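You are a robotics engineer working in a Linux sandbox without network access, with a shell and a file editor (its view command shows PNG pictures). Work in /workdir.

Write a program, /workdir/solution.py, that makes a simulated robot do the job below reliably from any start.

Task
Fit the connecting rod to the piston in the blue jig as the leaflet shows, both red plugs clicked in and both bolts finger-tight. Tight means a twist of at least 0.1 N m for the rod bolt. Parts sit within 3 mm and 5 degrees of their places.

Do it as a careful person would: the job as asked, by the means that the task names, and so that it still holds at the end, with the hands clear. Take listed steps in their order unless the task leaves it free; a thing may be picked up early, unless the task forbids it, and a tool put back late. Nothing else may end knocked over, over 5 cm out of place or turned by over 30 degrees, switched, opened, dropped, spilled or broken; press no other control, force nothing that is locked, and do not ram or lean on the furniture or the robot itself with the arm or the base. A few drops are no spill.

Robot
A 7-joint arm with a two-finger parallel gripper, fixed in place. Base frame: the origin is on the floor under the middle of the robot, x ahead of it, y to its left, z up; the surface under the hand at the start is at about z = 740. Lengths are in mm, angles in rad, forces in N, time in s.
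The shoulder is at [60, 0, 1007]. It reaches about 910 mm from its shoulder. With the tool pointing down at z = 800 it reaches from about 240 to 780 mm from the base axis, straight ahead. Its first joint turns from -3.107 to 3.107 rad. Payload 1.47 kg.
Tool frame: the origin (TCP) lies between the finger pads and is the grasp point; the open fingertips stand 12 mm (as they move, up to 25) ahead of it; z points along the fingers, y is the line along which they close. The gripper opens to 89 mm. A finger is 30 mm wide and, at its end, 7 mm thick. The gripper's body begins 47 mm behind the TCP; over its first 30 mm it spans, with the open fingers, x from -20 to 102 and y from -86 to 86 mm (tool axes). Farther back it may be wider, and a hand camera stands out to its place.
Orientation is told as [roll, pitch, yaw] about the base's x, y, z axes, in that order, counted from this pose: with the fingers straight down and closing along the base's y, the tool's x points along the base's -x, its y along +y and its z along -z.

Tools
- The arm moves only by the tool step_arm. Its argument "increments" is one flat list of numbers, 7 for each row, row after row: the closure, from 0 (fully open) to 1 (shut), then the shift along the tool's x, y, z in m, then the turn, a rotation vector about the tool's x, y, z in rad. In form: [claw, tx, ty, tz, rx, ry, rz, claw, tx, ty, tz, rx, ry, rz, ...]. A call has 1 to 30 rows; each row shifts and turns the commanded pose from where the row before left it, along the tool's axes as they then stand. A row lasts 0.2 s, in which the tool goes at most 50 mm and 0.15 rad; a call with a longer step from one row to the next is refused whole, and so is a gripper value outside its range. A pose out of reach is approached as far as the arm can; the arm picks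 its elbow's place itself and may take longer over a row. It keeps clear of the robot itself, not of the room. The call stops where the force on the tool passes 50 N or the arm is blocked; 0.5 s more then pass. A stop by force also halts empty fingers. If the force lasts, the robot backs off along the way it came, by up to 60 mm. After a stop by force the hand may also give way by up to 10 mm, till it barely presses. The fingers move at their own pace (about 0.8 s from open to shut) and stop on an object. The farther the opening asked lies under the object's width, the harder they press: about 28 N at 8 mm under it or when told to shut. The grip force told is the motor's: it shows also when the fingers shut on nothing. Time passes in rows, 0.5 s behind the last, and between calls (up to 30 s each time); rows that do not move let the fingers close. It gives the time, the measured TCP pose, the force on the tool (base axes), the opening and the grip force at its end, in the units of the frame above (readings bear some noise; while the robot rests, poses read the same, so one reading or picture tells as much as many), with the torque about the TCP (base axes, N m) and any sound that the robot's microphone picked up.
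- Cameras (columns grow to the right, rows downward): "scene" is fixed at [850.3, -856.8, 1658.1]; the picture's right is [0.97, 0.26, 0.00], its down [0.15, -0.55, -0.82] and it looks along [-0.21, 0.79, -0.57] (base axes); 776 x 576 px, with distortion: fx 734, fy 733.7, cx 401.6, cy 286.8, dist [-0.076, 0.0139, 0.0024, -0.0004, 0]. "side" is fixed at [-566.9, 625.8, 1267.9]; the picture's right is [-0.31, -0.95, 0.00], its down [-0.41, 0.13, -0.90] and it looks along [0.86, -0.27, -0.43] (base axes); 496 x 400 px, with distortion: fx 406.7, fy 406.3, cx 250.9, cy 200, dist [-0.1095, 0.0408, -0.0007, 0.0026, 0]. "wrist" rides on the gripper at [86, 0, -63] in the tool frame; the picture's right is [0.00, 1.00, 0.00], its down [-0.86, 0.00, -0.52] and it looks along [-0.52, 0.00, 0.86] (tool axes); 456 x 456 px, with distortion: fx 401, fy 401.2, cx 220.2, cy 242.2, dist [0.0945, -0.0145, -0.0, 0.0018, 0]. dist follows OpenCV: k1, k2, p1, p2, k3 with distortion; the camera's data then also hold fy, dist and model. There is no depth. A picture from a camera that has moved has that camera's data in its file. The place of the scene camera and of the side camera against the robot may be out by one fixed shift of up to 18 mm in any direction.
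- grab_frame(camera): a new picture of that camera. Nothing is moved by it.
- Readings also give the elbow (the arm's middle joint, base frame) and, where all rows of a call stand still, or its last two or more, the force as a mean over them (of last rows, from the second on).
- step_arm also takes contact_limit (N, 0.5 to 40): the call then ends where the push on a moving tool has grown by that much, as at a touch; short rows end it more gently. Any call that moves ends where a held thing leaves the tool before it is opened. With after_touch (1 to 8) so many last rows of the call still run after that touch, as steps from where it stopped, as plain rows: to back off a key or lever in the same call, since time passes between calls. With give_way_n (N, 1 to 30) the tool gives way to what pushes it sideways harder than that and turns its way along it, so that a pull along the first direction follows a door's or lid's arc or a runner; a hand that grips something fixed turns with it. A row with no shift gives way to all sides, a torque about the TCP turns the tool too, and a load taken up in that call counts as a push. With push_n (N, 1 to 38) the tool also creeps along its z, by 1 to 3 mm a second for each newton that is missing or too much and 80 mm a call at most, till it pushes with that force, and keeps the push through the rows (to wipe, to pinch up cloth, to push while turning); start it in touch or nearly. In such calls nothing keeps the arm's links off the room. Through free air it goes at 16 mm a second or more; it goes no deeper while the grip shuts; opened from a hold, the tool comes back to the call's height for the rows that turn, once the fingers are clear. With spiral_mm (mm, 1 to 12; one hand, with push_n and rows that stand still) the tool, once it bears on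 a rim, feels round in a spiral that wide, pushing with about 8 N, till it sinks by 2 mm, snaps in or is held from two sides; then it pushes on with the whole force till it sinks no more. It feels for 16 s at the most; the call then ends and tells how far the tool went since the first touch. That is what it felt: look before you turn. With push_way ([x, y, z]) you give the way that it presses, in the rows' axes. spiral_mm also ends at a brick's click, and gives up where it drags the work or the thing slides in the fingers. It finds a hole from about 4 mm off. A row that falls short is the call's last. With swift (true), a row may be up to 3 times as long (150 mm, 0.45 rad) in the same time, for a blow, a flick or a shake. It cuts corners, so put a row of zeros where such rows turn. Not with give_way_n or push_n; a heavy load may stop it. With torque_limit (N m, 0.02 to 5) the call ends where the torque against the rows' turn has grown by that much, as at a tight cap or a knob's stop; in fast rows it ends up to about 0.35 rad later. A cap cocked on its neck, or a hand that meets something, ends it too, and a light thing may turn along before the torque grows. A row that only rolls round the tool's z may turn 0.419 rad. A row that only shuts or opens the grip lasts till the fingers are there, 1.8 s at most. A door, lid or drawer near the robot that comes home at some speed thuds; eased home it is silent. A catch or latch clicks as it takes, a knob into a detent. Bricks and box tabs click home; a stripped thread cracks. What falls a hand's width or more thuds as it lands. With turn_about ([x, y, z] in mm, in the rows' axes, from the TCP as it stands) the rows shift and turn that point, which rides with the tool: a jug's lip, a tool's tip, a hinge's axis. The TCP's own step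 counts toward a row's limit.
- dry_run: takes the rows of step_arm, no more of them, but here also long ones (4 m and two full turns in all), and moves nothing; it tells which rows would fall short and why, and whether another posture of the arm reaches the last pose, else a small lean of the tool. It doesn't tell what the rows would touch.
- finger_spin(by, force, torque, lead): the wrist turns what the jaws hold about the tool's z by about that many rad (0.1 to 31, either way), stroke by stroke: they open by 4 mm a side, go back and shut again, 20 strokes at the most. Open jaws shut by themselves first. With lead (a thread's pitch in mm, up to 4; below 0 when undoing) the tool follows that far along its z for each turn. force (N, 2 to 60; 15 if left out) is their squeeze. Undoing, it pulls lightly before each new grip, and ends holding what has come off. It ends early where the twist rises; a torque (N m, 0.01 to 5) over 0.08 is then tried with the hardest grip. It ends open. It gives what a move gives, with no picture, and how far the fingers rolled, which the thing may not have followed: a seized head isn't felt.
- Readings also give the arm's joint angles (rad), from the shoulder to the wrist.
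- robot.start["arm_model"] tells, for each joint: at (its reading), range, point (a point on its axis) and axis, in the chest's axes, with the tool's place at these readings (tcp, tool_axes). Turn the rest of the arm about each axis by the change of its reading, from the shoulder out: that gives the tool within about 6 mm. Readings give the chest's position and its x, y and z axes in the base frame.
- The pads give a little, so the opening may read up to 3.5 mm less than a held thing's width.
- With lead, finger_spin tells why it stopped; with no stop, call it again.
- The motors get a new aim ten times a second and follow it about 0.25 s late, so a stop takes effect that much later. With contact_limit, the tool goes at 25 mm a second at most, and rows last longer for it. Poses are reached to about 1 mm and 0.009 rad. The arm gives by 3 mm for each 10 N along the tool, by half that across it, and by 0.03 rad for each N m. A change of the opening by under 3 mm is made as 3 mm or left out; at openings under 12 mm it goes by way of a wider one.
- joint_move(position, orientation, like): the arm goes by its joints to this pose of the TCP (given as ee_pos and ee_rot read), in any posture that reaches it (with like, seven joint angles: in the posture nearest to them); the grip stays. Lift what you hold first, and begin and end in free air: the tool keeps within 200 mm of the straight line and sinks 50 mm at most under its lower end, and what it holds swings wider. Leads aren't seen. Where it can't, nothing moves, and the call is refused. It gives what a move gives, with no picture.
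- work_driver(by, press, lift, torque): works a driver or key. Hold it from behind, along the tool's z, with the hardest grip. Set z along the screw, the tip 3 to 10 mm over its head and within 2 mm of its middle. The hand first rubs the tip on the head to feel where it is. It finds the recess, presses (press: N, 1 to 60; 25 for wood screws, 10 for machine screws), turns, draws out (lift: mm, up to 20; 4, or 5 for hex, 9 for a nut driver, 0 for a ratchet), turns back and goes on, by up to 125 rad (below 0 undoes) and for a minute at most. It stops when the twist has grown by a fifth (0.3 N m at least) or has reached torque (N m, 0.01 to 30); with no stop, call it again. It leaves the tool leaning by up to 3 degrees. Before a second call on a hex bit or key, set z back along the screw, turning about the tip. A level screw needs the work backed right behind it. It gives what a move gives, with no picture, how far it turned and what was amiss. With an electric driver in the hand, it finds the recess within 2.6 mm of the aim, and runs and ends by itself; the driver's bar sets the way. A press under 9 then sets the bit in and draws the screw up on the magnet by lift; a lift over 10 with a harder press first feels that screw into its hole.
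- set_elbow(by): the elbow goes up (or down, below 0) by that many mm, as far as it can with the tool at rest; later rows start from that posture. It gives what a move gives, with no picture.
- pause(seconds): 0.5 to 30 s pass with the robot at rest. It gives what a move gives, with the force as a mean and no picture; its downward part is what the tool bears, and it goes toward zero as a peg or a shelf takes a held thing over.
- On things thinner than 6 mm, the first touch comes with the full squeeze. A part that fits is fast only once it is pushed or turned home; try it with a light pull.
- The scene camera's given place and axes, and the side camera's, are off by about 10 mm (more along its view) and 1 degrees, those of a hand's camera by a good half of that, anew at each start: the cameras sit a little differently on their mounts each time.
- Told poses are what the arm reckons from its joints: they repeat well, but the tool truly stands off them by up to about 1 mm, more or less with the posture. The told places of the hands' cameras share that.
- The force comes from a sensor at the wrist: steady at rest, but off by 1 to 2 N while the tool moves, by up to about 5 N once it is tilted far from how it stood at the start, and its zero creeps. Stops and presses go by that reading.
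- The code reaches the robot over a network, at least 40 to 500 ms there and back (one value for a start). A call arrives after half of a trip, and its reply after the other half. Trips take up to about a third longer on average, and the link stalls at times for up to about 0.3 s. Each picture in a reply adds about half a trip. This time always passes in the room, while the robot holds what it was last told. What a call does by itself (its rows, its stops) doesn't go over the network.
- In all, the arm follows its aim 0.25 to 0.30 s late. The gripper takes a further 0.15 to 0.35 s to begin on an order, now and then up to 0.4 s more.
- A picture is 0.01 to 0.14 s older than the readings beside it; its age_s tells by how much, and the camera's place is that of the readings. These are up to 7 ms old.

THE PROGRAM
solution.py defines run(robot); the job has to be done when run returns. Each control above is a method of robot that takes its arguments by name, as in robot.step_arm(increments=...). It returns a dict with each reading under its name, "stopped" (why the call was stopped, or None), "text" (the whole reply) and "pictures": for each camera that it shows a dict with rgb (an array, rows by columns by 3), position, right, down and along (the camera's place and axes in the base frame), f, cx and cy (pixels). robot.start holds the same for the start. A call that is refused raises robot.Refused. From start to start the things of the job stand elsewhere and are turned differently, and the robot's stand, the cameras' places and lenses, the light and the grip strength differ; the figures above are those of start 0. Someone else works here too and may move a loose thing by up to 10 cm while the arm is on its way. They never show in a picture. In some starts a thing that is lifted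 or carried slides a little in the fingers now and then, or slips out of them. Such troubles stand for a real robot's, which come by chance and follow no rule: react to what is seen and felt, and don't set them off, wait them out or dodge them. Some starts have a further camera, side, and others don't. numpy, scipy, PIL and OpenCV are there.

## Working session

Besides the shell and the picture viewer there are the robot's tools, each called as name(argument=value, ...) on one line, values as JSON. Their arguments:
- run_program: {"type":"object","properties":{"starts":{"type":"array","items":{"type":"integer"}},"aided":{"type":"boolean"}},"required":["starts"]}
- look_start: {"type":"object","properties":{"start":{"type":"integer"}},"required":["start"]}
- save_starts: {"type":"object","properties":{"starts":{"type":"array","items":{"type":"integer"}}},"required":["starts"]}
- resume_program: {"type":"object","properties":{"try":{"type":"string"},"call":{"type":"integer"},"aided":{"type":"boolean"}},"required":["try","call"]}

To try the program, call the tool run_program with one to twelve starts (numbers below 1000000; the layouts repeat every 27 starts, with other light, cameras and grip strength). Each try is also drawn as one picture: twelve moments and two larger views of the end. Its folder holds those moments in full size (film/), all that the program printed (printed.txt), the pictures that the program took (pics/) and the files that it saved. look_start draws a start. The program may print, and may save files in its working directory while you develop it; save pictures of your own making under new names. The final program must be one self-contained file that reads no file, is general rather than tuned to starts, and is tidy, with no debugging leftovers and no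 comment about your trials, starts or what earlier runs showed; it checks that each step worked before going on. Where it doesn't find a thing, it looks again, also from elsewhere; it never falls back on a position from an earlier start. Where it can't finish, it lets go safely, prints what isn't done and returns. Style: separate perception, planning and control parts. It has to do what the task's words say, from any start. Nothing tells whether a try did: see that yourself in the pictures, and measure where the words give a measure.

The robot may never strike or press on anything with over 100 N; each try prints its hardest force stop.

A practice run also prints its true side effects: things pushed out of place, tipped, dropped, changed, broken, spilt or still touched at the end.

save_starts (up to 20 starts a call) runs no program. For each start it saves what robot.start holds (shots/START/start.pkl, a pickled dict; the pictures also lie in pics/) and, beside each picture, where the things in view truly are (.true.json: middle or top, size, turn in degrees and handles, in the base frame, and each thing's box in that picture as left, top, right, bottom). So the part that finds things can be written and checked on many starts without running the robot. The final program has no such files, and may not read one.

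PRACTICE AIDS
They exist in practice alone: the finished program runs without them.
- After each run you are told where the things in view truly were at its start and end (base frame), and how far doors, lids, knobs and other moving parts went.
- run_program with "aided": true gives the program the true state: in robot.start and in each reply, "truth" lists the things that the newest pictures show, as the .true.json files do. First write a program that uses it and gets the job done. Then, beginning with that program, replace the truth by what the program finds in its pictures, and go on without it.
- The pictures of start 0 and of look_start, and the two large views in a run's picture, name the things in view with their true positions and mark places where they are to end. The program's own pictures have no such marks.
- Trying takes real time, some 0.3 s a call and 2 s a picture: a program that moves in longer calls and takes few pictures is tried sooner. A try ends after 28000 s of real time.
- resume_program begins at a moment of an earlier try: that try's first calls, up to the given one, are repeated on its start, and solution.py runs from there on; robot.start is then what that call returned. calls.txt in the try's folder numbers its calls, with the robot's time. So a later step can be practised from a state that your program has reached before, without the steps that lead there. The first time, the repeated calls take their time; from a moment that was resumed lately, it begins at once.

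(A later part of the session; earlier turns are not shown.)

run_program(starts=[163,164,165,166,167])

```text
start 163: the program ran to its end; ended at 1723 s after 792 calls; force stops 0; side effects: none; picture: runs/076_start163/film.png
truly, at the start (base frame, mm): connecting rod middle [687.0, -236.0, 831.0], turned -75.0 degrees; rod bearing cap middle [507.0, -143.0, 757.0], turned -137.0 degrees; bare piston middle [636.0, -90.0, 790.0], turned -90.0 degrees; gudgeon pin middle [584.0, 182.0, 761.0], turned -88.0 degrees; bearing shell middle [753.0, -464.0, 753.0], turned 173.0 degrees; bearing shell middle [678.0, -453.0, 753.0], turned -98.0 degrees; yellow transit core middle [603.0, -483.0, 768.0], turned 36.0 degrees; dowel sleeve middle [515.0, -11.0, 748.0], turned -128.0 degrees; dowel sleeve middle [516.0, 146.0, 756.0], turned -11.0 degrees; red pin plug middle [600.0, 108.0, 767.0], turned 79.0 degrees; red pin plug middle [520.0, -362.0, 767.0], turned 84.0 degrees; rod bolt middle [700.0, 167.0, 755.0], turned 76.0 degrees; rod bolt middle [671.0, 121.0, 755.0], turned 138.0 degrees; rod leaflet middle [624.0, 454.0, 873.0], turned -95.0 degrees
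truly, at the end (base frame, mm): connecting rod middle [636.0, -90.0, 859.0], turned 89.0 degrees; rod bearing cap middle [636.0, -90.0, 953.0], turned -90.0 degrees; bare piston middle [636.0, -91.0, 790.0], turned -90.0 degrees; gudgeon pin middle [636.0, -91.0, 801.0], turned 90.0 degrees; bearing shell middle [638.0, -91.0, 923.0], turned -91.0 degrees; bearing shell middle [635.0, -91.0, 949.0], turned -91.0 degrees; yellow transit core middle [637.0, -91.0, 935.0], turned 89.0 degrees; dowel sleeve middle [673.0, -90.0, 937.0], turned 144.0 degrees; dowel sleeve middle [600.0, -90.0, 937.0], turned -37.0 degrees; red pin plug middle [636.0, -54.0, 801.0], turned 180.0 degrees; red pin plug middle [636.0, -127.0, 801.0], turned 0.0 degrees; rod bolt middle [600.0, -90.0, 947.0], turned -94.0 degrees; rod bolt middle [673.0, -90.0, 947.0], turned -90.0 degrees
rod: the rod did not come up
All parts are fitted.

start 164: the program ran to its end; ended at 1136 s after 634 calls; force stops 0; side effects: none; picture: runs/076_start164/film.png
truly, at the start (base frame, mm): 
truly, at the end (base frame, mm): connecting rod middle [586.0, -90.0, 859.0], turned -90.0 degrees; rod bearing cap middle [586.0, -90.0, 953.0], turned 90.0 degrees; bare piston middle [586.0, -90.0, 790.0], turned -91.0 degrees; gudgeon pin middle [586.0, -90.0, 801.0], turned 90.0 degrees; bearing shell middle [586.0, -90.0, 923.0], turned -90.0 degrees; bearing shell middle [586.0, -89.0, 949.0], turned -90.0 degrees; yellow transit core middle [586.0, -90.0, 935.0], turned 90.0 degrees; dowel sleeve middle [549.0, -90.0, 937.0], turned -108.0 degrees; red pin plug middle [586.0, -53.0, 801.0], turned 180.0 degrees; red pin plug middle [585.0, -127.0, 801.0], turned -1.0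 degrees; rod bolt middle [549.0, -90.0, 947.0], turned -111.0 degrees; rod bolt middle [622.0, -90.0, 947.0], turned 88.0 degrees; orange rod stand middle [536.0, -240.0, 816.0], turned -84.0 degrees
All parts are fitted.

start 165: the program ran to its end; ended at 1817 s after 882 calls; force stops 0; side effects: none; picture: runs/076_start165/film.png
truly, at the start (base frame, mm): connecting rod middle [352.0, -282.0, 831.0], turned -128.0 degrees; rod bearing cap middle [147.0, -461.0, 757.0], turned -114.0 degrees; bare piston middle [492.0, -195.0, 790.0], turned -135.0 degrees; gudgeon pin middle [671.0, 26.0, 761.0], turned 30.0 degrees; bearing shell middle [264.0, -209.0, 753.0], turned -66.0 degrees; bearing shell middle [259.0, -514.0, 753.0], turned -140.0 degrees; yellow transit core middle [389.0, -488.0, 768.0], turned -58.0 degrees; dowel sleeve middle [660.0, -81.0, 756.0], turned -179.0 degrees; dowel sleeve middle [784.0, -29.0, 748.0], turned 9.0 degrees; red pin plug middle [614.0, -31.0, 767.0], turned 38.0 degrees; red pin plug middle [201.0, -314.0, 767.0], turned 37.0 degrees; rod bolt middle [506.0, -28.0, 752.0], turned 158.0 degrees; rod bolt middle [595.0, -176.0, 752.0], turned 45.0 degrees; orange rod stand middle [360.0, -289.0, 816.0], turned -128.0 degrees; wide parts board middle [630.0, -43.0, 759.0], turned -135.0 degrees
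truly, at the end (base frame, mm): connecting rod middle [492.0, -195.0, 859.0], turned -136.0 degrees; rod bearing cap middle [492.0, -195.0, 953.0], turned 44.0 degrees; bare piston middle [492.0, -196.0, 790.0], turned -135.0 degrees; gudgeon pin middle [492.0, -196.0, 801.0], turned -135.0 degrees; bearing shell middle [492.0, -195.0, 923.0], turned -136.0 degrees; bearing shell middle [492.0, -196.0, 949.0], turned -136.0 degrees; yellow transit core middle [492.0, -196.0, 935.0], turned 44.0 degrees; red pin plug middle [518.0, -169.0, 801.0], turned -45.0 degrees; red pin plug middle [466.0, -222.0, 801.0], turned -45.0 degrees; rod bolt middle [467.0, -169.0, 947.0], turned 99.0 degrees; rod bolt middle [518.0, -222.0, 947.0], turned -28.0 degrees; orange rod stand middle [360.0, -289.0, 816.0], turned -128.0 degrees; wide parts board middle [630.0, -43.0, 759.0], turned -135.0 degrees
rear bolt: the arm was stopped on its way (stopped in row 1: the held thing left the tool)
rear bolt: the arm was stopped on its way (stopped in row 6: the held thing left the tool)
All parts are fitted.

start 166: the program ran to its end; ended at 1303 s after 680 calls; force stops 0; side effects: none; picture: runs/076_start166/film.png
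truly, at the start (base frame, mm): connecting rod middle [461.0, -188.0, 831.0], turned -99.0 degrees; rod bearing cap middle [390.0, -494.0, 757.0], turned -19.0 degrees; bare piston middle [486.0, -40.0, 790.0], turned -90.0 degrees; gudgeon pin middle [463.0, 96.0, 761.0], turned 112.0 degrees; bearing shell middle [348.0, -166.0, 753.0], turned -69.0 degrees; bearing shell middle [453.0, -405.0, 753.0], turned -68.0 degrees; yellow transit core middle [552.0, -481.0, 768.0], turned 63.0 degrees; dowel sleeve middle [549.0, 57.0, 748.0], turned -148.0 degrees; dowel sleeve middle [528.0, 104.0, 756.0], turned 123.0 degrees; red pin plug middle [447.0, 174.0, 767.0], turned 79.0 degrees; red pin plug middle [411.0, -304.0, 767.0], turned 81.0 degrees; rod bolt middle [609.0, 244.0, 747.0], turned 50.0 degrees; rod bolt middle [358.0, 25.0, 747.0], turned -61.0 degrees; wide parts board middle [467.0, 175.0, 759.0], turned -94.0 degrees
truly, at the end (base frame, mm): connecting rod middle [486.0, -40.0, 859.0], turned -91.0 degrees; rod bearing cap middle [486.0, -40.0, 953.0], turned 89.0 degrees; bare piston middle [486.0, -40.0, 790.0], turned -90.0 degrees; gudgeon pin middle [486.0, -40.0, 801.0], turned 90.0 degrees; bearing shell middle [487.0, -42.0, 923.0], turned 89.0 degrees; bearing shell middle [484.0, -40.0, 949.0], turned 89.0 degrees; yellow transit core middle [486.0, -41.0, 935.0], turned 89.0 degrees; red pin plug middle [486.0, -3.0, 801.0], turned -180.0 degrees; red pin plug middle [486.0, -77.0, 801.0], turned 0.0 degrees; rod bolt middle [522.0, -40.0, 947.0], turned -170.0 degrees; rod bolt middle [449.0, -39.0, 947.0], turned 34.0 degrees; orange rod stand middle [471.0, -189.0, 816.0], turned -99.0 degrees; wide parts board middle [467.0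, 175.0, 759.0], turned -94.0 degrees
rear bolt: it sits 5.1 mm and 8 degrees off
All parts are fitted.

start 167: the program ran to its end; ended at 1651 s after 817 calls; force stops 0; side effects: none; picture: runs/076_start167/film.png
truly, at the start (base frame, mm): connecting rod middle [644.0, 5.0, 831.0], turned -87.0 degrees; rod bearing cap middle [536.0, -220.0, 757.0], turned 106.0 degrees; bare piston middle [636.0, 160.0, 790.0], turned -90.0 degrees; gudgeon pin middle [485.0, 173.0, 753.0], turned 89.0 degrees; bearing shell middle [625.0, -140.0, 761.0], turned 102.0 degrees; bearing shell middle [746.0, -214.0, 753.0], turned -61.0 degrees; yellow transit core middle [671.0, -323.0, 768.0], turned -1.0 degrees; dowel sleeve middle [612.0, 263.0, 748.0], turned 4.0 degrees; dowel sleeve middle [746.0, 190.0, 748.0], turned 147.0 degrees; red pin plug middle [593.0, 372.0, 767.0], turned 82.0 degrees; red pin plug middle [519.0, -111.0, 767.0], turned 85.0 degrees; rod bolt middle [782.0, 318.0, 747.0], turned -130.0 degrees; rod bolt middle [642.0, 80.0, 747.0], turned -128.0 degrees; orange rod stand middle [654.0, 6.0, 816.0], turned -87.0 degrees
truly, at the end (base frame, mm): connecting rod middle [636.0, 160.0, 859.0], turned -91.0 degrees; rod bearing cap middle [636.0, 160.0, 953.0], turned 90.0 degrees; bare piston middle [636.0, 160.0, 790.0], turned -90.0 degrees; gudgeon pin middle [636.0, 159.0, 801.0], turned -90.0 degrees; bearing shell middle [636.0, 160.0, 923.0], turned 89.0 degrees; bearing shell middle [636.0, 160.0, 949.0], turned 90.0 degrees; yellow transit core middle [636.0, 160.0, 935.0], turned -91.0 degrees; dowel sleeve middle [599.0, 160.0, 937.0], turned 0.0 degrees; red pin plug middle [636.0, 197.0, 801.0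], turned -179.0 degrees; red pin plug middle [636.0, 123.0, 801.0], turned 0.0 degrees; rod bolt middle [672.0, 160.0, 947.0], turned 68.0 degrees; rod bolt middle [599.0, 161.0, 947.0], turned 130.0 degrees; orange rod stand middle [654.0, 6.0, 816.0], turned -87.0 degrees
All parts are fitted.
```

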